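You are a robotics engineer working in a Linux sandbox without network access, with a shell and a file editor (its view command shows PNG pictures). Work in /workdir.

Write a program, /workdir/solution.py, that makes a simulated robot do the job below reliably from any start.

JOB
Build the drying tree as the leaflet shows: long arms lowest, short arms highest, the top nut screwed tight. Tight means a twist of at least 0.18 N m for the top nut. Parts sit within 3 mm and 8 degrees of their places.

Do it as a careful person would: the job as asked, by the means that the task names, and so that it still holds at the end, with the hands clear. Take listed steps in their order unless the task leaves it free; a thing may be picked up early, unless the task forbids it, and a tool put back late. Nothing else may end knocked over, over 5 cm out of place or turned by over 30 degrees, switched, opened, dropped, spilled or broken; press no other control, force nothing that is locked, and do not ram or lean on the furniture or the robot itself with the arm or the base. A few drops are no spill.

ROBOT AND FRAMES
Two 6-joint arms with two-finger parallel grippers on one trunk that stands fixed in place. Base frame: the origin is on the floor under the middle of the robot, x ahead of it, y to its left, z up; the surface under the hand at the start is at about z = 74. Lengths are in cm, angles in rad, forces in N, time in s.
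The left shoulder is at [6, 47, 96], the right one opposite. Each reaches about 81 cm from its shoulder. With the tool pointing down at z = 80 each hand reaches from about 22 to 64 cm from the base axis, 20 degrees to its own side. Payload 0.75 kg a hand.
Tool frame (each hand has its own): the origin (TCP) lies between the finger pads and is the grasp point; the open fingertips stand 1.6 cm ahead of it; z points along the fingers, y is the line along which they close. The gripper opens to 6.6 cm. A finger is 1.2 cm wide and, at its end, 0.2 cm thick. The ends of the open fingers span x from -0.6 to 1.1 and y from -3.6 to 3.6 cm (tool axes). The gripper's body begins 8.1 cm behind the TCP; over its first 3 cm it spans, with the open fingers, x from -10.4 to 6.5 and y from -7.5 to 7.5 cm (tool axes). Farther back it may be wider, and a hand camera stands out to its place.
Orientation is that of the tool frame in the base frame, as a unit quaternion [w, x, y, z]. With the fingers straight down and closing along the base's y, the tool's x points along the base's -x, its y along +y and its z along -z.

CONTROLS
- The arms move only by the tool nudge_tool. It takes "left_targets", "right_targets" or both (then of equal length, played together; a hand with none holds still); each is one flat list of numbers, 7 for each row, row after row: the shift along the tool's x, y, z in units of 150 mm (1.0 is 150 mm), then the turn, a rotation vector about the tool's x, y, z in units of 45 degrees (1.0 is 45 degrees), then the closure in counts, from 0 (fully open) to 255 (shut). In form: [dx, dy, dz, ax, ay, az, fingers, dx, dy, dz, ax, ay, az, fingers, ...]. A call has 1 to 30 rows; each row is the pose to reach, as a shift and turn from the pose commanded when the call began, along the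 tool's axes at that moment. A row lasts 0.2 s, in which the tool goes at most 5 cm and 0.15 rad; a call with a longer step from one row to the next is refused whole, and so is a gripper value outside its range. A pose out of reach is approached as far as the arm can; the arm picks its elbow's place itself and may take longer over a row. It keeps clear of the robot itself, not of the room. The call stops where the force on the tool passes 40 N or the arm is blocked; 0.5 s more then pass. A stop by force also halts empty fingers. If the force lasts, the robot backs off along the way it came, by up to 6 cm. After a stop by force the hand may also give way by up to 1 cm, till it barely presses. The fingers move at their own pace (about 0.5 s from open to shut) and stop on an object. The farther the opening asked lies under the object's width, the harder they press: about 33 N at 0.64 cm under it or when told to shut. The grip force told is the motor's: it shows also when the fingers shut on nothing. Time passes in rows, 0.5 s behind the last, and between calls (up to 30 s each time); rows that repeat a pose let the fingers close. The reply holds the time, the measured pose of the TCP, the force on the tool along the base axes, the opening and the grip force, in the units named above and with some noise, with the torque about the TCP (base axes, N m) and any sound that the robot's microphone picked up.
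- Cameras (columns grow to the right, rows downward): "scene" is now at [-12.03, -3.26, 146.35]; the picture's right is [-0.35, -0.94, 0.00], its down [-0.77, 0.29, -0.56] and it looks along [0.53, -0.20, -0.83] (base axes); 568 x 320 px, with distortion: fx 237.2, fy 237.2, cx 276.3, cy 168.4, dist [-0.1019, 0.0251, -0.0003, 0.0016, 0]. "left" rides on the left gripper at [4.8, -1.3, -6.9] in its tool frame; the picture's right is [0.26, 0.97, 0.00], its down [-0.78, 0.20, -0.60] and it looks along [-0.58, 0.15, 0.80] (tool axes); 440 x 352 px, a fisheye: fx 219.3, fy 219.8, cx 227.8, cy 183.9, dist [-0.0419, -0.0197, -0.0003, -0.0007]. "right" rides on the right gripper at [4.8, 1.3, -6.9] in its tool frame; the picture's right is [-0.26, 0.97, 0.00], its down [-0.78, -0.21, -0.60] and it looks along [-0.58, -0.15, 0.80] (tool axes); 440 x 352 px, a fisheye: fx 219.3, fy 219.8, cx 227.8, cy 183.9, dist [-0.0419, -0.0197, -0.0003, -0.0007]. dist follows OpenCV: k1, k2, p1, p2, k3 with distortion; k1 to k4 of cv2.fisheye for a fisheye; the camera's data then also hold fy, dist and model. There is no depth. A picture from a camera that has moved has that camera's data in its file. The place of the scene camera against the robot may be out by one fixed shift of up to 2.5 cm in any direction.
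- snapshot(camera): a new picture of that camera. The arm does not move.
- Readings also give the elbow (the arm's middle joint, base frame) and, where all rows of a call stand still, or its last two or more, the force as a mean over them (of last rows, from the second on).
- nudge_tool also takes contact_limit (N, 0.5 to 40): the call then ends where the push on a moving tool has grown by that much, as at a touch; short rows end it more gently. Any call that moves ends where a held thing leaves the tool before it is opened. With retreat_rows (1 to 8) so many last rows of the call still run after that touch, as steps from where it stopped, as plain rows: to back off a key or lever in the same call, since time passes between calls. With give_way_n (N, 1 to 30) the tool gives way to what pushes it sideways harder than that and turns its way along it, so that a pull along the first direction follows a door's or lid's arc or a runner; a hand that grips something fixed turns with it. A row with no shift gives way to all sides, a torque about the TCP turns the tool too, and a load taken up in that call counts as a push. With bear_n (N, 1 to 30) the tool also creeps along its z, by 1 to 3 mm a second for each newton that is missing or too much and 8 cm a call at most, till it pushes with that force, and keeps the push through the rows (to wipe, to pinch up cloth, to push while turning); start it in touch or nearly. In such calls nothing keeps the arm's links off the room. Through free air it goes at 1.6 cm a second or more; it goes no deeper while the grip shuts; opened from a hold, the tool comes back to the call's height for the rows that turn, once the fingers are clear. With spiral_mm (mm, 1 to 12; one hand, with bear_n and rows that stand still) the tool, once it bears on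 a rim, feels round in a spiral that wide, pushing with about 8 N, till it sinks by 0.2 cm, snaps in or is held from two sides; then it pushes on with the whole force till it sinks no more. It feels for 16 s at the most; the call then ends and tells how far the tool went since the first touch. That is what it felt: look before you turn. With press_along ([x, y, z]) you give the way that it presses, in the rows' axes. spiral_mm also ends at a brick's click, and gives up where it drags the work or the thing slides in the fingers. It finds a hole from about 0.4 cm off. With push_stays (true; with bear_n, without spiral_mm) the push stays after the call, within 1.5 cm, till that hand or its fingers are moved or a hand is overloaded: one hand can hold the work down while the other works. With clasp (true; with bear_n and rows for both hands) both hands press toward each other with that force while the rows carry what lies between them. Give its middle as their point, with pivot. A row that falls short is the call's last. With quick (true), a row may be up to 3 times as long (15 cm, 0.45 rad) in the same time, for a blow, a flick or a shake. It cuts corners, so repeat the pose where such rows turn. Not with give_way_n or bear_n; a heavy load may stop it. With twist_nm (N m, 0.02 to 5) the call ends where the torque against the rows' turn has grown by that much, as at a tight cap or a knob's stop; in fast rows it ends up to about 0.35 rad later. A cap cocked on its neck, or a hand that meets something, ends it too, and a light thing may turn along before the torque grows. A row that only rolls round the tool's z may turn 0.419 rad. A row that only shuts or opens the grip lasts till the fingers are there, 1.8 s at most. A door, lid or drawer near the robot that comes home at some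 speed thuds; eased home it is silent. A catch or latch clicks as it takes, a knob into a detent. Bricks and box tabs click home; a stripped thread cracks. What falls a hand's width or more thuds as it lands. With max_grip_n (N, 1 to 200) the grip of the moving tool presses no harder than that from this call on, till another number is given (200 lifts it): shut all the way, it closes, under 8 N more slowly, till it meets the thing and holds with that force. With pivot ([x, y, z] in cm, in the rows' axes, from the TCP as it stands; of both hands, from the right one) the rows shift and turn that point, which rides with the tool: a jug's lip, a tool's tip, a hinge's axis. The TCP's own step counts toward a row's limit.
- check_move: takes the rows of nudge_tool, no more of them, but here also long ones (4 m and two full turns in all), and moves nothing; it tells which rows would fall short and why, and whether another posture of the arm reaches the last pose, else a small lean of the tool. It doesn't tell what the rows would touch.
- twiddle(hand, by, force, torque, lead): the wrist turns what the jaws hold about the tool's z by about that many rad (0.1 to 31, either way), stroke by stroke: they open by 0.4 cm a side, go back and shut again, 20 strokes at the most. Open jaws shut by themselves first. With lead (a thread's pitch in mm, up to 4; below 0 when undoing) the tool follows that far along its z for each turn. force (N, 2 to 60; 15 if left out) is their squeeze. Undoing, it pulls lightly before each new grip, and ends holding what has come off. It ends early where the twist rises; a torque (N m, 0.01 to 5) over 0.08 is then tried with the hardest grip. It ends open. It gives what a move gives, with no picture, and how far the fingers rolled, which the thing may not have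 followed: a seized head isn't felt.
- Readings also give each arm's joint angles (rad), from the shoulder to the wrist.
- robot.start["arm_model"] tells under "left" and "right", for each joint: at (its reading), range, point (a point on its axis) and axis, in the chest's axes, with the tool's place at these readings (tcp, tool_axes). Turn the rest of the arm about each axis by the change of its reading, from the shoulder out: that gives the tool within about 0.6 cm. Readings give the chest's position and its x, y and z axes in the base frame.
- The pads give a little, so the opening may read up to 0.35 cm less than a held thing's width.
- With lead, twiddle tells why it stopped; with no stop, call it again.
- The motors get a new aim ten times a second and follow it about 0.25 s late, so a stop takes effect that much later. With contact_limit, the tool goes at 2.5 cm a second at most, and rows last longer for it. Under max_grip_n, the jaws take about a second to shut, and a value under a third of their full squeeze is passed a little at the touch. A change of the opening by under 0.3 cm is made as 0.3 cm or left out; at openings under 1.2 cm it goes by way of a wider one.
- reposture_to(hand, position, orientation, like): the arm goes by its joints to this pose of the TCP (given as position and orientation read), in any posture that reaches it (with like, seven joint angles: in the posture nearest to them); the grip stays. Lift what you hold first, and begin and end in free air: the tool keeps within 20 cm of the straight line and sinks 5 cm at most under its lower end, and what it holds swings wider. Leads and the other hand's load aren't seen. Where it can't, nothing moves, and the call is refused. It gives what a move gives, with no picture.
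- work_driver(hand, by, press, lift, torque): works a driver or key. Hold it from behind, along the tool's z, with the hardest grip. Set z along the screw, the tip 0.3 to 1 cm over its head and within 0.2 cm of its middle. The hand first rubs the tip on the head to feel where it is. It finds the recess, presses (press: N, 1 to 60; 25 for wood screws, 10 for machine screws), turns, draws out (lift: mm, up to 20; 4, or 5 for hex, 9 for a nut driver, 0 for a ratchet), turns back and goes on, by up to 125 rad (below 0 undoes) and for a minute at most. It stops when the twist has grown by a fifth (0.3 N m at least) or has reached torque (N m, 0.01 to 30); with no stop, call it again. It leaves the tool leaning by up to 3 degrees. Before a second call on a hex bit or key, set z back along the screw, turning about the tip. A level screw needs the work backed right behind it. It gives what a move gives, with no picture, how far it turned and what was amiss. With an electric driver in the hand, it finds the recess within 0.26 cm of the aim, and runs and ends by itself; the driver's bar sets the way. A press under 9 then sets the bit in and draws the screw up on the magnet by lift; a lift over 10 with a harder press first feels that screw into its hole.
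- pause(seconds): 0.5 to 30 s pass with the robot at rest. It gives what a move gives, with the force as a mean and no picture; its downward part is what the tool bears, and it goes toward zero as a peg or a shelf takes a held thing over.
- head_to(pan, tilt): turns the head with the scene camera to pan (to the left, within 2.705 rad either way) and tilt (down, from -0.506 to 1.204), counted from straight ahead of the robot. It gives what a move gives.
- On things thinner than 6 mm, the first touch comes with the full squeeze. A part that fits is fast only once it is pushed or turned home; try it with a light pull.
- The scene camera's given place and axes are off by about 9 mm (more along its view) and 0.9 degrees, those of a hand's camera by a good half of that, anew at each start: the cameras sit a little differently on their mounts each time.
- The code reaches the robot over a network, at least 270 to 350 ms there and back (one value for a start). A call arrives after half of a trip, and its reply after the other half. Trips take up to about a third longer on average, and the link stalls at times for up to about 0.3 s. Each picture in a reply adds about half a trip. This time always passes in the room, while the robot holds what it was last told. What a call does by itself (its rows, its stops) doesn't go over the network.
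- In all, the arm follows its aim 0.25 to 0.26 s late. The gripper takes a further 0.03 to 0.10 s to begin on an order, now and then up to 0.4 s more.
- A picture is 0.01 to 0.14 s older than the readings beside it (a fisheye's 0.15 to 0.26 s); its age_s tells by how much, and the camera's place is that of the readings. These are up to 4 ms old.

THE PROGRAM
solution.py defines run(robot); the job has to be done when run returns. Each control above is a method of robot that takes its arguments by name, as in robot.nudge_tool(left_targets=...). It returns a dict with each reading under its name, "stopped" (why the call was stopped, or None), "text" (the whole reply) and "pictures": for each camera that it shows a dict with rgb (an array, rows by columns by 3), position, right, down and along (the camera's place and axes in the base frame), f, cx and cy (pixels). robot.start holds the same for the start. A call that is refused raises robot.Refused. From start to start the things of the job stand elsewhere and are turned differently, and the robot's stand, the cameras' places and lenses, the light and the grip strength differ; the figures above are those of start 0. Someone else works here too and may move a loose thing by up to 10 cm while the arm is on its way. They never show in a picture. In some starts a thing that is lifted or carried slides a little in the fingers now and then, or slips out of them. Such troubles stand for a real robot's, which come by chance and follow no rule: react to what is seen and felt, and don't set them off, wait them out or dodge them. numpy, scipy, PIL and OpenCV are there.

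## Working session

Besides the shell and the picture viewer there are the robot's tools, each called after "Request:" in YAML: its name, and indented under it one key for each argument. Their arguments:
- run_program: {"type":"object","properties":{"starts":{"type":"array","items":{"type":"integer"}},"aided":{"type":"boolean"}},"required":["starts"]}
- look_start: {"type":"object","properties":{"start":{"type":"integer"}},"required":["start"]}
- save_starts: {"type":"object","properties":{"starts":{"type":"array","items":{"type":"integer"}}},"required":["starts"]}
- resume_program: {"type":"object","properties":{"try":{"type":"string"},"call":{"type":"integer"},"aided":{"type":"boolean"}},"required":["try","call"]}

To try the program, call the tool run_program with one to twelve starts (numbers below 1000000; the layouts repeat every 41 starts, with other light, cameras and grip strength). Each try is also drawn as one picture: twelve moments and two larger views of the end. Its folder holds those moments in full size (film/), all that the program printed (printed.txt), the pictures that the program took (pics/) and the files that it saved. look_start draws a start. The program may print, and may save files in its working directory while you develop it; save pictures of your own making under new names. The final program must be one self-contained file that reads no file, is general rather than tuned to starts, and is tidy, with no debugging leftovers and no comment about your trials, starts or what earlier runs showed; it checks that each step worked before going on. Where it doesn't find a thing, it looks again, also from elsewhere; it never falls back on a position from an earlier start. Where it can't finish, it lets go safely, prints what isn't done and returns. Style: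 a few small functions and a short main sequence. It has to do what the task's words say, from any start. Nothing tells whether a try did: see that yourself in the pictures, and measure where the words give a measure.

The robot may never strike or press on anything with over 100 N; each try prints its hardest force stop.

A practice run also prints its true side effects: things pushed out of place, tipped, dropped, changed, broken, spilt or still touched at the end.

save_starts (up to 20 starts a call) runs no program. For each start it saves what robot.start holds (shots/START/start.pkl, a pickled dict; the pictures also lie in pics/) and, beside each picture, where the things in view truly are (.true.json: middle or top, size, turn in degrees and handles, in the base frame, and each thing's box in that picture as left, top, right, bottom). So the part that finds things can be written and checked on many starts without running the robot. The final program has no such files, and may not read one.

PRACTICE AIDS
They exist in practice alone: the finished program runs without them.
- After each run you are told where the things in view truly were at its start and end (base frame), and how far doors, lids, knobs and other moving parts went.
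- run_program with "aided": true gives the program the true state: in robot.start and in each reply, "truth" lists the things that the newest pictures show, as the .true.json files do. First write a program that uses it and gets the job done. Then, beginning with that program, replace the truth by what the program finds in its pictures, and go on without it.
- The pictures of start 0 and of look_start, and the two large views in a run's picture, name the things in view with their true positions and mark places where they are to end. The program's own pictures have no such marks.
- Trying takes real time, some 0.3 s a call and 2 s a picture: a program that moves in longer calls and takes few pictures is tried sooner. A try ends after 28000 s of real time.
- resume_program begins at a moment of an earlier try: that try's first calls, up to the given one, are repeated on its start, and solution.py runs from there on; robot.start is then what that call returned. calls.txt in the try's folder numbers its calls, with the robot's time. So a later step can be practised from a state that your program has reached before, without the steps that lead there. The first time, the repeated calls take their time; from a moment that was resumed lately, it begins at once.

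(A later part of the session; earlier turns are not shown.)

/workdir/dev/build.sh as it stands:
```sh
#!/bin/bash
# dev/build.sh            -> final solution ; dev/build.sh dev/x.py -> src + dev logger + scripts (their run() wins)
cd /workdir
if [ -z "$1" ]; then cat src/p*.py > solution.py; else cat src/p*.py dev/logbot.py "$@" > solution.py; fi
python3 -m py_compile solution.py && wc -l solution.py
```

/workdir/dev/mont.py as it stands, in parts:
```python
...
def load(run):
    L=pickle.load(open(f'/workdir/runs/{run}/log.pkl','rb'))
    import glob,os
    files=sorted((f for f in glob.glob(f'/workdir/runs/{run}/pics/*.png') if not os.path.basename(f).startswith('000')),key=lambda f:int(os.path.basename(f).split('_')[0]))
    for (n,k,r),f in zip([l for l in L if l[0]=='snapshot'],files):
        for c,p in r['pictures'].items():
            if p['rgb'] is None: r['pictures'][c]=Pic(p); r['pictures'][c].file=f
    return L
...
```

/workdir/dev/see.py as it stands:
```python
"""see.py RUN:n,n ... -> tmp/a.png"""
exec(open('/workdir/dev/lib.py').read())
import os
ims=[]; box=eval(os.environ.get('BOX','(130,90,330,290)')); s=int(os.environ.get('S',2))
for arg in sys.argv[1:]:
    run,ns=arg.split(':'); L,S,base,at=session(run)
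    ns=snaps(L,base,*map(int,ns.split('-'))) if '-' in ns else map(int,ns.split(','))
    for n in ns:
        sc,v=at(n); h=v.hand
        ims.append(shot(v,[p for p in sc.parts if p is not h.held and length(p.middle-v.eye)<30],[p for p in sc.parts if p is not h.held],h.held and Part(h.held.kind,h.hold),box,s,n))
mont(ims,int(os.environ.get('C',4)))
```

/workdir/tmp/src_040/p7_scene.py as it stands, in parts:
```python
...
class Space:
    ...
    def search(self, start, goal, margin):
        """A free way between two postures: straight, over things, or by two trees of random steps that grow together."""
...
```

```bash
cd /workdir && sed -n 140,345p src/p8b_handling.py
```

```text
def mouths_of(base, kind):
    """How high over its place a part meets each rim that it has to pass, the highest first."""
    tops = base.shape.high[::-1, -1] - places_on(base, kind)[0][2, 3]
    return [1.8] if "arm" in kind else list(tops[tops > 0.5])


def stem_at(scene, seat):
    """The parts of the tree's stem that are next to a point."""
    return [part for part in scene.tree if "arm" not in part.kind and Bulk([part]).distance(seat[None]) < 2]


def stem_views(scene, hand, seat, first):
    """Pictures of the stem round a seat."""
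    spots = np.vstack([part.skin for part in stem_at(scene, seat)])
    return close_views(scene, hand, spots[(length(spots[:, :2] - seat[:2]) < 3.5) & (spots[:, 2] > seat[2] - 0.45)], first, 1.1)


def measure_stem(scene, hand, base, place, views):
    """Corrects the tree's pose by some pictures of the stem round a place."""
    seat = (base.T @ place)[:3, 3]
    group, others = stem_at(scene, seat), [part for part in scene.parts if part is not hand.held]
    best = refit(group, views, tied(group, seat, leeway((0.6, 0.6, 0.3), (0.025, 0.025, 0.05))), others,
                 lookalikes(base) * (base.kind == "foot"), map(pose, scene.chance.normal(0, (1, 1, 0), (16, 3))))
    if best.share < 0.4:
        raise Lost(base, "is not where it was seen")
    moved = pose((best.parts[group.index(base)].T @ place)[:3, 3] - seat)
    for part in scene.tree:
        part.T = best.parts[group.index(part)].T if part in group else moved @ part.T


def line_up(scene, hand, base, place, mouth):
    """Takes the held part over its place, and measures it and its base."""
    travel(scene, hand, joints_for(hand.side, raised(base.T @ place @ inverse(hand.hold), mouth + 1.5)))
    view = scene.look(hand)
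    check_hold(scene, hand, [view])
    view.clear = view.inside.without([Part(hand.held.kind, hand.hold)]).clear
    views = stem_views(scene, hand, (base.T @ place)[:3, 3], view)
    measure_stem(scene, hand, base, place, views)
    check_hold(scene, hand, views)
    travel(scene, hand, joints_for(hand.side, raised(base.T @ place @ inverse(hand.hold), mouth + 1.2)), 0.6)


def height_over(goal, hand):
    return (inverse(goal) @ hand.held.T)[2, 3]


def peck(hand, aim):
    """Lifts the held part clear of a rim, sets it straight and lowers it onto an aim; gives where it stops, seen from there."""
    for lead in 0.013 + 0.005 * np.arange(6):
        if height_over(aim, hand) < 0.3:
            hand.dip(aim, hand.hold, -0.45, lead)
    if length(gap(hand.held.T, aim)[3:5]) > 0.045:
        hand.glide(aim @ pose((0, 0, 0.6)), hand.hold, speed=0.3)
    hand.dip(aim, hand.hold, 0.7, wiggle=0.04)
    return (inverse(aim) @ hand.held.T)[:3, 3]


def slide(hand, goal, wiggles=(0, 0.05, 0.05)):
    """Lowers the held part along the goal's axis; where it sticks, it is wiggled and pushed harder."""
    stalls = 0
    while stalls < 3 and (left := height_over(goal, hand)) > (0.08 if stalls == 0 else -0.3):
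        aside = (inverse(goal) @ hand.held.T)[:2, 3] / 2
        to = goal @ pose((*aside, max(left - 0.7, -0.2 if stalls == 0 else left - 0.3)))
        aims = [hand.reachable(hand.toward(to @ spin(2, wiggles[stalls] * way) @ inverse(hand.hold)))
                for way in ((0, 1, 1, 0, -1, -1, 0, 0.5, -0.5, 0, 0) if stalls else (0, 0, 0))]
        lead = FRICTION * np.tanh((aims[-1] - hand.q) / 0.003) + hand.effort(-UP * (1 + 2.5 * stalls), hand.hold)
        hand.play([(hand.q + aims[0]) / 2 + lead] + [aim + lead for aim in aims], pressing=True)
        stalls = stalls + 1 if left - height_over(goal, hand) < 0.1 else 0


def sinks(hand, mouth, level):
    """Urges the held part on where it has begun to drop over a rim; tells whether it gets below a level."""
    here = (inverse(mouth) @ hand.held.T)[:3, 3]
    hand.dip(mouth @ pose(here), hand.hold, 0.5, wiggle=0.04)
    if height_over(mouth, hand) > level:
        slide(hand, mouth @ pose((*here[:2], level - 0.2)), (0, 0.05, 0.11))
    return height_over(mouth, hand) < level


def thread(hand, mouth):
    """Pecks about with the held part till it drops over a rim; tells whether it did."""
    hand.glide(mouth @ pose((0, 0, 0.6)), hand.hold, speed=0.3)
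    heights, level, strays = [], -0.95, 0
    if hand.held.kind == "nut":  # it drops so little that the stud's tip has to be felt first
        heights.append(peck(hand, mouth @ pose((0, 0.6, 0)))[2])
        level = heights[0] - 0.36
    for aside in SEARCH[:32 if hand.held.kind == "dish" else 14]:
        rim = np.clip(np.percentile(heights or [0.1], 75), -0.5, 0.5)
        *astray, height = peck(hand, mouth @ pose((*aside, rim)))
        if height < -0.18 and sinks(hand, mouth, level):
            return length(gap(mouth, hand.held.T)[:2]) < 0.75
        heights.append(rim + height)
        strays += length(astray) > 0.6 or height > 0.6
        if strays > 2:
            break
    return False


def height_left(scene, part, base, place, views):
    """How high a part that was let go sits over its place, measured against the stem; and how well it is borne out there."""
    seat = (base.T @ place)[:3, 3]
    group = [part, *stem_at(scene, seat)]
    together = tied(group, seat, leeway(0.3, 0.03))
    together[:6, :6] += tied([part], seat, leeway((0.01, 0.01, 0.3), 0.03))
    trials = [Trial(group, [base.T @ place @ pose((0, 0, height)), *(other.T for other in group[1:])], views, together, scene.parts, reach)
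              for height, reach in ((0, 4), (0, 9), (0.6, 9), (1.4, 9), (2.4, 9))]
    best = max(trials, key=lambda trial: trial.merit + 3 * (trial in trials[:2]))
    part.T = best.parts[0].T
    return (inverse(best.parts[group.index(base)].T @ place) @ part.T)[2, 3], best.shares[0]


def push_home(scene, hand, base, place):
    """Slides the held part down to its place and lets go; if it sits higher then, it is taken again. Tells whether it is home."""
    part = hand.held
    for _ in range(2):
        slide(hand, base.T @ place)
        *astray, felt = (inverse(base.T @ place) @ part.T)[:3, 3]
        if length(astray) > 0.9 and felt > 0.6:
            break
        let_go(hand)
        views = [scene.look(hand)]
        seen, share = height_left(scene, part, base, place, views)
        if abs(seen) > 0.17 or share < 0.55:
            views = stem_views(scene, hand, (base.T @ place)[:3, 3], views[0])
            if share < 0.55:
                measure_stem(scene, hand, base, place, views)
            seen, share = height_left(scene, part, base, place, views)
        if share < 0.4 or seen < -0.5:
            raise Lost(part, "has not stayed on the tree")
        if min(seen, np.average([seen, felt], weights=[len(views), 1.5])) < 0.26:
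            return True
        take(scene, hand, part, hand.grip, leeway(0.15, 0.02))
    return False


def put_on(scene, hand, base, place):
    """Fits the held part and tells whether that worked; if it is still in the hand, it is lifted clear again."""
    mouths = mouths_of(base, hand.held.kind)
    line_up(scene, hand, base, place, mouths[0])
    try:
        if not all(thread(hand, base.T @ place @ pose((0, 0, mouth))) for mouth in mouths):
            return False
        if hand.held.kind != "nut":
            return push_home(scene, hand, base, place)
        stroke(hand)
        let_go(hand, OPEN, OVER_NUT)
        return True
    finally:
        if hand.held:
            hand.glide(raised(hand.held.T, mouths[0] + 1.3 - height_over(base.T @ place, hand)), hand.hold, speed=0.3)


# ------------------------------------------------------------------ screwing the nut down

STROKE = 2.0  # the wrist rolls so far to either side
OVER_NUT = 1.7  # the hand lifts so far to roll back
TIGHT = 0.42  # N m; less the wrist's friction, this is still well over the twist that is asked for


def stroke(hand):
    """Turns the nut with a light grip as far as the wrist goes; tells whether it ran free."""
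    hand.held = None
    hand.jaws(0, max_grip_n=10)
    return hand.width > 3 and hand.roll(np.clip(STROKE - hand.rolled, 0.1, 2 * STROKE), twist_nm=0.12)


def tighten(hand):
    """Turns the nut with a firm grip, in small steps; tells whether it has come tight."""
    hand.jaws(0, max_grip_n=200)
    twists = [0]
    while len(twists) < 70 and min(twists[-2:]) < TIGHT and hand.width > 3:
        hand.roll(0.015)
        twists.append(hand.twist)
    return min(twists[-2:]) >= TIGHT and hand.width > 3


def reach_round(scene, hand, nut, margin):
    """Sets the open jaws round the nut's knob, rolled back for a stroke; tells whether they got there."""
    def pads(height):
        x, y, _ = nut.middle - hand.shoulder
        return looking(carry(nut.T, 2.6 * UP) + height * UP, np.arctan2(y, x) + STROKE)

    travel(scene, hand, hand.toward(pads(OVER_NUT) @ pose(-PAD)), margin)
    find_near(scene, nut, [scene.look(hand)], leeway((0.8, 0.8, 0.15), 0.02))
    hand.glide(pads(1.3), pose(PAD))
    hand.glide(pads(0.5), pose(PAD))
    return hand.settle(pads(0), pose(PAD))


def screw_down(scene):
    """Runs the nut down its thread, stroke by stroke, and tightens it when it has met the hub."""
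    nut, hub, free = scene.tree[-1], scene.tree[-6], True
    hand = scene.nearest_hand(nut)
    for count in range(24):
        if reach_round(scene, hand, nut, 1.2 if count else 2):
            down = not free and (count > 11 or (inverse(hub.T) @ nut.T)[2, 3] < 2.3)
            scene.tight = down and tighten(hand)
            free = not scene.tight and stroke(hand)
        let_go(hand, OPEN, OVER_NUT)
        if scene.tight:
            return
    raise Trouble("the nut does not come tight")
```

```bash
cd /workdir && python3 - <<'E'
import glob,re,collections,numpy as np
D=collections.defaultdict(list)
for f in sorted(glob.glob('runs/0[34][780]*/trace.txt')):
    step=None
    for l in open(f):
        m=re.search(r'\] (\d+ [a-z ]+)$',l)
        if m: step=m.group(1)
        m=re.search(r'base moved.*share ([\d.]+)',l)
        if m: D['stem '+(step if 'arm' not in step else step.split(' ',1)[1])].append(float(m.group(1)))
        m=re.search(r'near ([a-z ]+) \[.*share ([\d.]+)',l)
        if m: D['near '+m.group(1)].append(float(m.group(2)))
        m=re.search(r'height left \S+ share ([\d.]+) views [23]',l)
        if m and float(m.group(1))>.2: D['left '+step.split(' ',1)[1]].append(float(m.group(1)))
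for k,v in sorted(D.items()): print(k,len(v),np.sort(v)[:6],np.median(v))
E
S=2 C=3 BOX=110,60,350,300 python3 dev/see.py 040_start80:1062-1068 040_start65:980-986
```

```text
left dish 4 [0.83 0.85 0.85 0.89] 0.85
left hub 8 [0.77 0.79 0.79 0.82 0.86 0.86] 0.84
left long arm 46 [0.53 0.57 0.62 0.66 0.68 0.69] 0.765
left medium arm 45 [0.59 0.6  0.6  0.62 0.62 0.64] 0.74
left post 5 [0.78 0.78 0.84 0.88 0.88] 0.84
left short arm 46 [0.45 0.55 0.55 0.57 0.59 0.59] 0.74
left top post 3 [0.57 0.58 0.6 ] 0.58
near dish 84 [0.78 0.79 0.79 0.79 0.79 0.79] 0.87
near foot 335 [0.52 0.58 0.58 0.59 0.59 0.59] 0.8
near hub 225 [0.61 0.63 0.64 0.64 0.64 0.65] 0.81
near long arm 456 [0.62 0.62 0.62 0.63 0.63 0.64] 0.81
near medium arm 545 [0.5  0.53 0.55 0.57 0.61 0.61] 0.8
near nut 313 [0.45 0.46 0.49 0.49 0.5  0.55] 0.85
near post 140 [0.58 0.65 0.67 0.68 0.68 0.68] 0.76
near short arm 470 [0.44 0.45 0.46 0.5  0.5  0.52] 0.77
near top post 72 [0.45 0.48 0.48 0.49 0.49 0.49] 0.6
stem 10 hub 22 [0.67 0.7  0.71 0.72 0.75 0.75] 0.77
stem 15 top post 22 [0.53 0.58 0.59 0.62 0.62 0.62] 0.69
stem 16 hub 20 [0.51 0.53 0.54 0.57 0.58 0.61] 0.685
stem 2 dish 15 [0.58 0.59 0.63 0.64 0.67 0.67] 0.69
stem 21 nut 19 [0.55 0.58 0.62 0.62 0.63 0.64] 0.68
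stem 3 post 24 [0.59 0.65 0.7  0.71 0.74 0.74] 0.78
stem 4 hub 23 [0.7  0.71 0.71 0.75 0.76 0.76] 0.81
stem 9 post 22 [0.46 0.46 0.51 0.55 0.57 0.59] 0.665
stem long arm 93 [0.48 0.51 0.56 0.57 0.6  0.61] 0.73
stem medium arm 91 [0.54 0.57 0.61 0.61 0.61 0.62] 0.75
stem short arm 81 [0.51 0.53 0.59 0.6  0.61 0.62] 0.78
```

View /workdir/tmp/a.png

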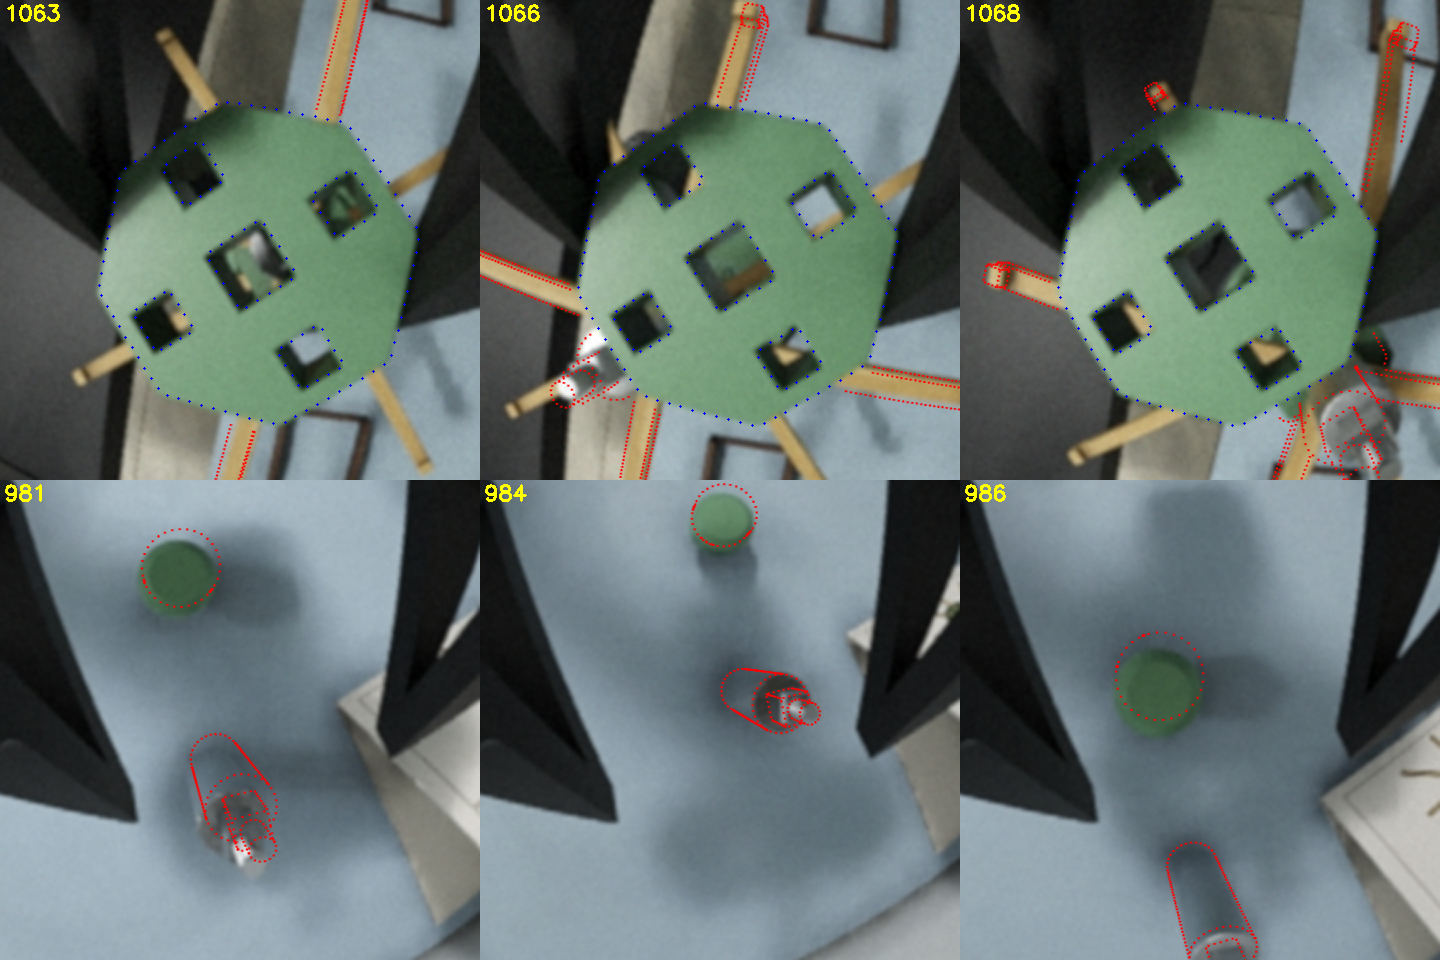

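Request:
save_starts:
  starts: [200,201,202,203,204,205,206,207,208,209,210,211,212,213,214,215,216,217,218,219]

```text
shots/200: start.pkl, pics/000_scene.true.json, pics/000_right.true.json, pics/000_left.true.json
shots/201: start.pkl, pics/000_scene.true.json, pics/000_right.true.json, pics/000_left.true.json
shots/202: start.pkl, pics/000_scene.true.json, pics/000_right.true.json, pics/000_left.true.json
shots/203: start.pkl, pics/000_scene.true.json, pics/000_right.true.json, pics/000_left.true.json
shots/204: start.pkl, pics/000_scene.true.json, pics/000_right.true.json, pics/000_left.true.json
shots/205: start.pkl, pics/000_scene.true.json, pics/000_right.true.json, pics/000_left.true.json
shots/206: start.pkl, pics/000_scene.true.json, pics/000_right.true.json, pics/000_left.true.json
shots/207: start.pkl, pics/000_scene.true.json, pics/000_right.true.json, pics/000_left.true.json
shots/208: start.pkl, pics/000_scene.true.json, pics/000_right.true.json, pics/000_left.true.json
shots/209: start.pkl, pics/000_scene.true.json, pics/000_right.true.json, pics/000_left.true.json
shots/210: start.pkl, pics/000_scene.true.json, pics/000_right.true.json, pics/000_left.true.json
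shots/211: start.pkl, pics/000_scene.true.json, pics/000_right.true.json, pics/000_left.true.json
shots/212: start.pkl, pics/000_scene.true.json, pics/000_right.true.json, pics/000_left.true.json
shots/213: start.pkl, pics/000_scene.true.json, pics/000_right.true.json, pics/000_left.true.json
shots/214: start.pkl, pics/000_scene.true.json, pics/000_right.true.json, pics/000_left.true.json
shots/215: start.pkl, pics/000_scene.true.json, pics/000_right.true.json, pics/000_left.true.json
shots/216: start.pkl, pics/000_scene.true.json, pics/000_right.true.json, pics/000_left.true.json
shots/217: start.pkl, pics/000_scene.true.json, pics/000_right.true.json, pics/000_left.true.json
shots/218: start.pkl, pics/000_scene.true.json, pics/000_right.true.json, pics/000_left.true.json
shots/219: start.pkl, pics/000_scene.true.json, pics/000_right.true.json, pics/000_left.true.json
```

Request:
save_starts:
  starts: [220,221,222,223,224,225,226,227,228,229,230,231,232,233,234,235,236,237,238,239]

```text
shots/220: start.pkl, pics/000_scene.true.json, pics/000_right.true.json, pics/000_left.true.json
shots/221: start.pkl, pics/000_scene.true.json, pics/000_right.true.json, pics/000_left.true.json
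shots/222: start.pkl, pics/000_scene.true.json, pics/000_right.true.json, pics/000_left.true.json
shots/223: start.pkl, pics/000_scene.true.json, pics/000_right.true.json, pics/000_left.true.json
shots/224: start.pkl, pics/000_scene.true.json, pics/000_right.true.json, pics/000_left.true.json
shots/225: start.pkl, pics/000_scene.true.json, pics/000_right.true.json, pics/000_left.true.json
shots/226: start.pkl, pics/000_scene.true.json, pics/000_right.true.json, pics/000_left.true.json
shots/227: start.pkl, pics/000_scene.true.json, pics/000_right.true.json, pics/000_left.true.json
shots/228: start.pkl, pics/000_scene.true.json, pics/000_right.true.json, pics/000_left.true.json
shots/229: start.pkl, pics/000_scene.true.json, pics/000_right.true.json, pics/000_left.true.json
shots/230: start.pkl, pics/000_scene.true.json, pics/000_right.true.json, pics/000_left.true.json
shots/231: start.pkl, pics/000_scene.true.json, pics/000_right.true.json, pics/000_left.true.json
shots/232: start.pkl, pics/000_scene.true.json, pics/000_right.true.json, pics/000_left.true.json
shots/233: start.pkl, pics/000_scene.true.json, pics/000_right.true.json, pics/000_left.true.json
shots/234: start.pkl, pics/000_scene.true.json, pics/000_right.true.json, pics/000_left.true.json
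shots/235: start.pkl, pics/000_scene.true.json, pics/000_right.true.json, pics/000_left.true.json
shots/236: start.pkl, pics/000_scene.true.json, pics/000_right.true.json, pics/000_left.true.json
shots/237: start.pkl, pics/000_scene.true.json, pics/000_right.true.json, pics/000_left.true.json
shots/238: start.pkl, pics/000_scene.true.json, pics/000_right.true.json, pics/000_left.true.json
shots/239: start.pkl, pics/000_scene.true.json, pics/000_right.true.json, pics/000_left.true.json
```

Request:
save_starts:
  starts: [240,241,242,243,244,245,246,247,248,249,250,251,252,253,254,255,256,257,258,259]

```text
shots/240: start.pkl, pics/000_scene.true.json, pics/000_right.true.json, pics/000_left.true.json
shots/241: start.pkl, pics/000_scene.true.json, pics/000_right.true.json, pics/000_left.true.json
shots/242: start.pkl, pics/000_scene.true.json, pics/000_right.true.json, pics/000_left.true.json
shots/243: start.pkl, pics/000_scene.true.json, pics/000_right.true.json, pics/000_left.true.json
shots/244: start.pkl, pics/000_scene.true.json, pics/000_right.true.json, pics/000_left.true.json
shots/245: start.pkl, pics/000_scene.true.json, pics/000_right.true.json, pics/000_left.true.json
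shots/246: start.pkl, pics/000_scene.true.json, pics/000_right.true.json, pics/000_left.true.json
shots/247: start.pkl, pics/000_scene.true.json, pics/000_right.true.json, pics/000_left.true.json
shots/248: start.pkl, pics/000_scene.true.json, pics/000_right.true.json, pics/000_left.true.json
shots/249: start.pkl, pics/000_scene.true.json, pics/000_right.true.json, pics/000_left.true.json
shots/250: start.pkl, pics/000_scene.true.json, pics/000_right.true.json, pics/000_left.true.json
shots/251: start.pkl, pics/000_scene.true.json, pics/000_right.true.json, pics/000_left.true.json
shots/252: start.pkl, pics/000_scene.true.json, pics/000_right.true.json, pics/000_left.true.json
shots/253: start.pkl, pics/000_scene.true.json, pics/000_right.true.json, pics/000_left.true.json
shots/254: start.pkl, pics/000_scene.true.json, pics/000_right.true.json, pics/000_left.true.json
shots/255: start.pkl, pics/000_scene.true.json, pics/000_right.true.json, pics/000_left.true.json
shots/256: start.pkl, pics/000_scene.true.json, pics/000_right.true.json, pics/000_left.true.json
shots/257: start.pkl, pics/000_scene.true.json, pics/000_right.true.json, pics/000_left.true.json
shots/258: start.pkl, pics/000_scene.true.json, pics/000_right.true.json, pics/000_left.true.json
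shots/259: start.pkl, pics/000_scene.true.json, pics/000_right.true.json, pics/000_left.true.json
```

Request:
save_starts:
  starts: [260,261,262,263,264,265,266,267,268,269,270,271,272,273,274,275,276,277,278,279]

```text
shots/260: start.pkl, pics/000_scene.true.json, pics/000_right.true.json, pics/000_left.true.json
shots/261: start.pkl, pics/000_scene.true.json, pics/000_right.true.json, pics/000_left.true.json
shots/262: start.pkl, pics/000_scene.true.json, pics/000_right.true.json, pics/000_left.true.json
shots/263: start.pkl, pics/000_scene.true.json, pics/000_right.true.json, pics/000_left.true.json
shots/264: start.pkl, pics/000_scene.true.json, pics/000_right.true.json, pics/000_left.true.json
shots/265: start.pkl, pics/000_scene.true.json, pics/000_right.true.json, pics/000_left.true.json
shots/266: start.pkl, pics/000_scene.true.json, pics/000_right.true.json, pics/000_left.true.json
shots/267: start.pkl, pics/000_scene.true.json, pics/000_right.true.json, pics/000_left.true.json
shots/268: start.pkl, pics/000_scene.true.json, pics/000_right.true.json, pics/000_left.true.json
shots/269: start.pkl, pics/000_scene.true.json, pics/000_right.true.json, pics/000_left.true.json
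shots/270: start.pkl, pics/000_scene.true.json, pics/000_right.true.json, pics/000_left.true.json
shots/271: start.pkl, pics/000_scene.true.json, pics/000_right.true.json, pics/000_left.true.json
shots/272: start.pkl, pics/000_scene.true.json, pics/000_right.true.json, pics/000_left.true.json
shots/273: start.pkl, pics/000_scene.true.json, pics/000_right.true.json, pics/000_left.true.json
shots/274: start.pkl, pics/000_scene.true.json, pics/000_right.true.json, pics/000_left.true.json
shots/275: start.pkl, pics/000_scene.true.json, pics/000_right.true.json, pics/000_left.true.json
shots/276: start.pkl, pics/000_scene.true.json, pics/000_right.true.json, pics/000_left.true.json
shots/277: start.pkl, pics/000_scene.true.json, pics/000_right.true.json, pics/000_left.true.json
shots/278: start.pkl, pics/000_scene.true.json, pics/000_right.true.json, pics/000_left.true.json
shots/279: start.pkl, pics/000_scene.true.json, pics/000_right.true.json, pics/000_left.true.json
```

```bash
cd /workdir; python3 - <<'E'
import cv2,numpy as np
ims=[]
for s in range(200,280):
    im=cv2.resize(cv2.imread(f'shots/{s}/pics/000_scene.png')[40:280,60:460],(190,114),interpolation=cv2.INTER_AREA); cv2.putText(im,str(s),(130,108),0,.55,(0,255,255),1); ims.append(im)
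cv2.imwrite('tmp/a.png',np.vstack([np.hstack(ims[i:i+8]) for i in range(0,80,8)]))
E
```

```text
(no output)
```

View /workdir/tmp/a.png

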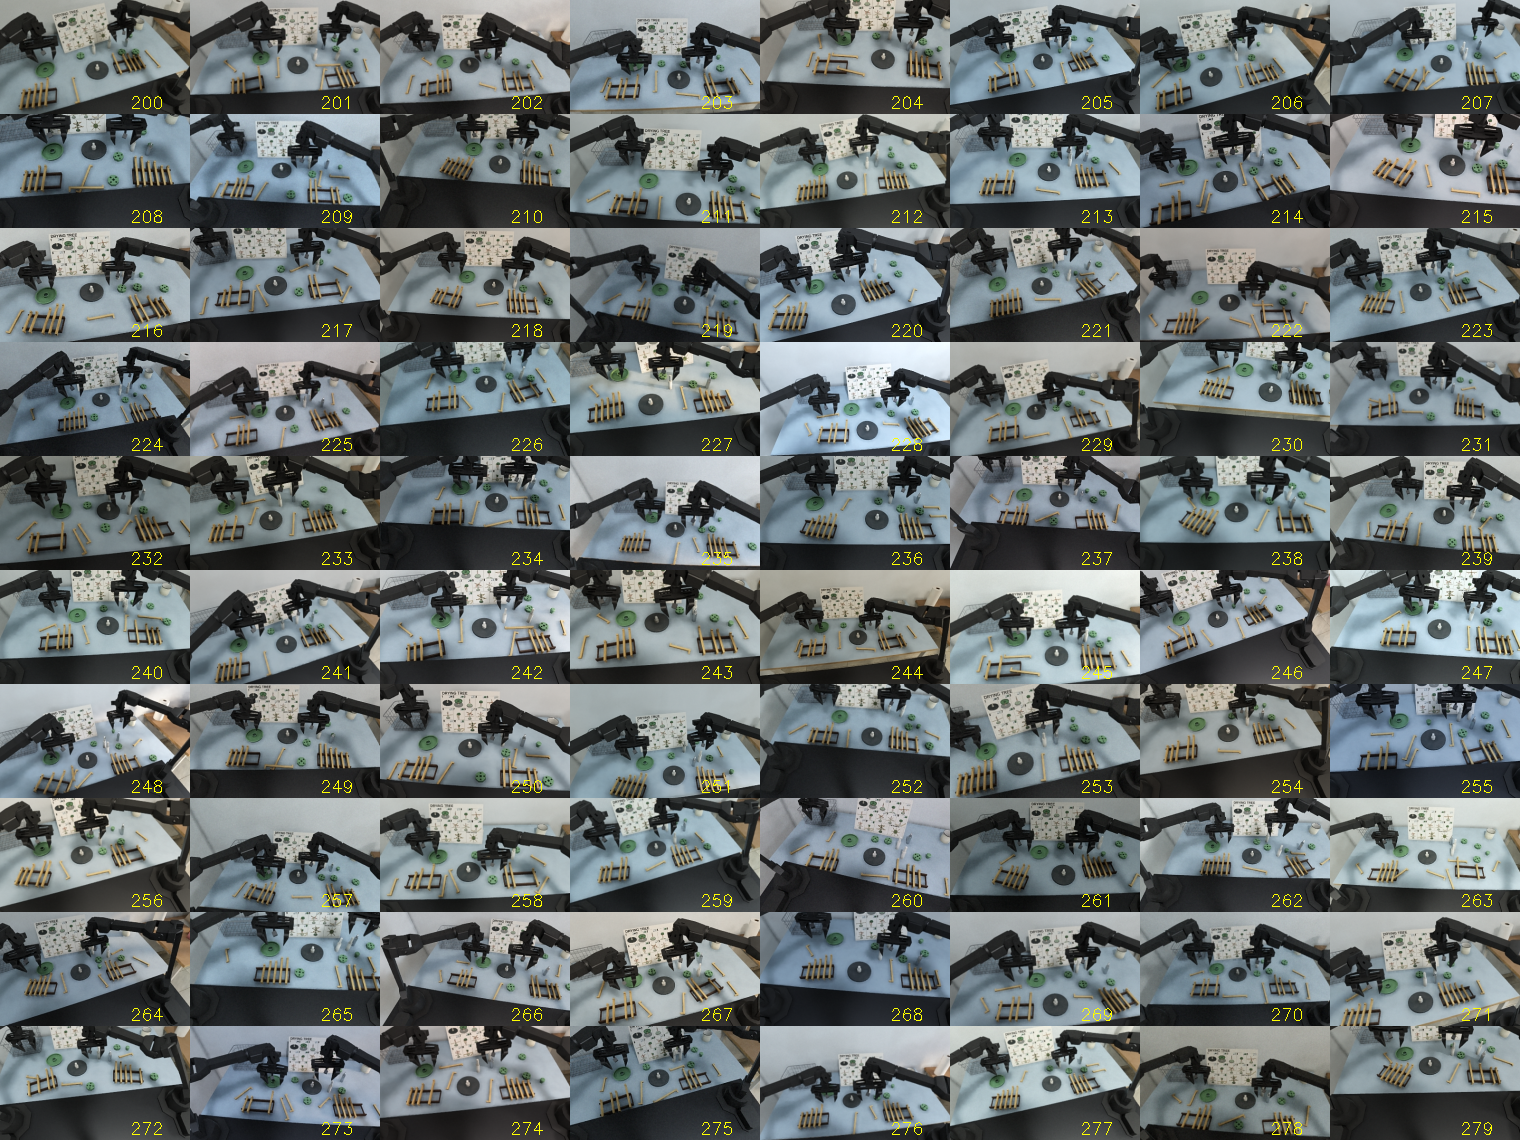

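```bash
cd /workdir && cat > dev/light.py <<'E'
import cv2,numpy as np,pickle,glob,os
R={}
G=np.mgrid[32:66:1,-58:58:1].reshape(2,-1).T; G=np.c_[G,np.full(len(G),74.)]
for f in [f'shots/{s}/start.pkl' for s in range(200,280)]+sorted(glob.glob('runs/0[34][780]*/start.pkl')):
    st=pickle.load(open(f,'rb')); p=st['pictures']['scene']; C=(G-p['position'])@np.c_[p['right'],p['down'],p['along']]
    px=cv2.projectPoints(C,np.zeros(3),np.zeros(3),np.array([[p['f'],0,p['cx']],[0,p['fy'],p['cy']],[0,0,1]]),np.array(p['dist'],float))[0][:,0].round().astype(int)
    px=px[(px>=0).all(1)&(px<[568,320]).all(1)]; c=np.log(cv2.medianBlur(p['rgb'],5)[px[:,1],px[:,0]]+8.); l=c.mean(1); w=c[:,0]-c[:,2]; g=c[:,1]-(c[:,0]+c[:,2])/2
    ok=(l>np.median(l)-.3)&(abs(g-np.median(g))<.04); d={'sun':np.percentile(l[ok],95)-np.median(l[ok]),'warm':np.percentile(w[ok],90)-np.percentile(w[ok],10)}
    for h in ('left','right'):
        im=st['pictures'][h]['rgb'].astype(np.float32)[20:200,100:350]; y=im.mean(2); m=y>np.percentile(y,50); col=np.median(im[m],0)
        d[h[0]+'lum']=col.mean(); d[h[0]+'cast']=np.log(col[0]/col[2]); d[h[0]+'noise']=np.median(abs(y-cv2.GaussianBlur(y,(0,0),1.5))[m])/col.mean()*100
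        gr=lambda y:np.hypot(*np.gradient(y)); d[h[0]+'sharp']=np.percentile(gr(y),99.5)/np.percentile(gr(cv2.GaussianBlur(y,(0,0),2)),99.5)
    R[f.split('/')[1]]=d
for k in d:
    new=sorted((v[k],s) for s,v in R.items() if '_' not in s); old=sorted(v[k] for s,v in R.items() if '_' in s)
    print(k,f'run: {old[0]:.2f}..{old[-1]:.2f} | low',[f'{s}:{v:.2f}' for v,s in new[:3]],'high',[f'{s}:{v:.2f}' for v,s in new[::-1][:6 if k in ('sun','warm') else 3]])
E
python3 dev/light.py
```

```text
sun run: 0.07..0.22 | low ['263:0.05', '260:0.06', '254:0.07'] high ['264:0.24', '214:0.22', '206:0.20', '224:0.20', '234:0.19', '248:0.19']
warm run: 0.04..0.25 | low ['243:0.04', '254:0.04', '233:0.04'] high ['227:0.22', '273:0.20', '264:0.20', '275:0.18', '248:0.17', '206:0.16']
llum run: 144.00..197.67 | low ['234:126.00', '244:127.67', '204:129.67'] high ['267:197.33', '220:194.00', '250:190.33']
lcast run: -0.31..0.00 | low ['219:-0.32', '206:-0.29', '241:-0.29'] high ['233:-0.04', '216:-0.04', '243:-0.05']
lnoise run: 0.29..1.04 | low ['267:0.29', '263:0.29', '271:0.30'] high ['269:1.20', '272:1.04', '210:0.99']
lsharp run: 1.73..2.80 | low ['237:1.81', '210:1.82', '252:1.85'] high ['266:2.86', '234:2.77', '238:2.73']
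rlum run: 146.00..218.33 | low ['233:117.33', '273:119.33', '250:125.33'] high ['245:219.67', '212:197.33', '230:196.00']
rcast run: -0.28..-0.03 | low ['222:-0.30', '228:-0.29', '273:-0.29'] high ['255:0.05', '263:-0.01', '277:-0.01']
rnoise run: 0.29..1.25 | low ['245:0.31', '247:0.31', '242:0.34'] high ['233:1.13', '234:1.08', '209:1.08']
rsharp run: 1.80..2.75 | low ['250:1.80', '259:1.86', '275:1.88'] high ['249:2.87', '255:2.86', '214:2.78']
```

```bash
cd /workdir && cat dev/t2.py && dev/build.sh dev/t2.py && OMP_NUM_THREADS=1 python3 dev/resurvey.py 040_start64
```

```text
def test(scene):
    survey(scene); mark(scene, f'surveyed {len(scene.parts)} {dict(missing(scene.parts))} pics {sum(l[0] == "snapshot" for l in scene.robot.log)}')
    pickle.dump(([(p.kind, p.T) for p in scene.parts], [(h.offset, h.mount, h.white, h.vivid) for h in scene.hands], None, scene.things), open('det.pkl', 'wb'))
def run(robot): guarded(Scene(LogRobot(robot)), test)
2240 solution.py
040_start64 rounds 2 first missing [] missing {} moved 0.11 57s
```

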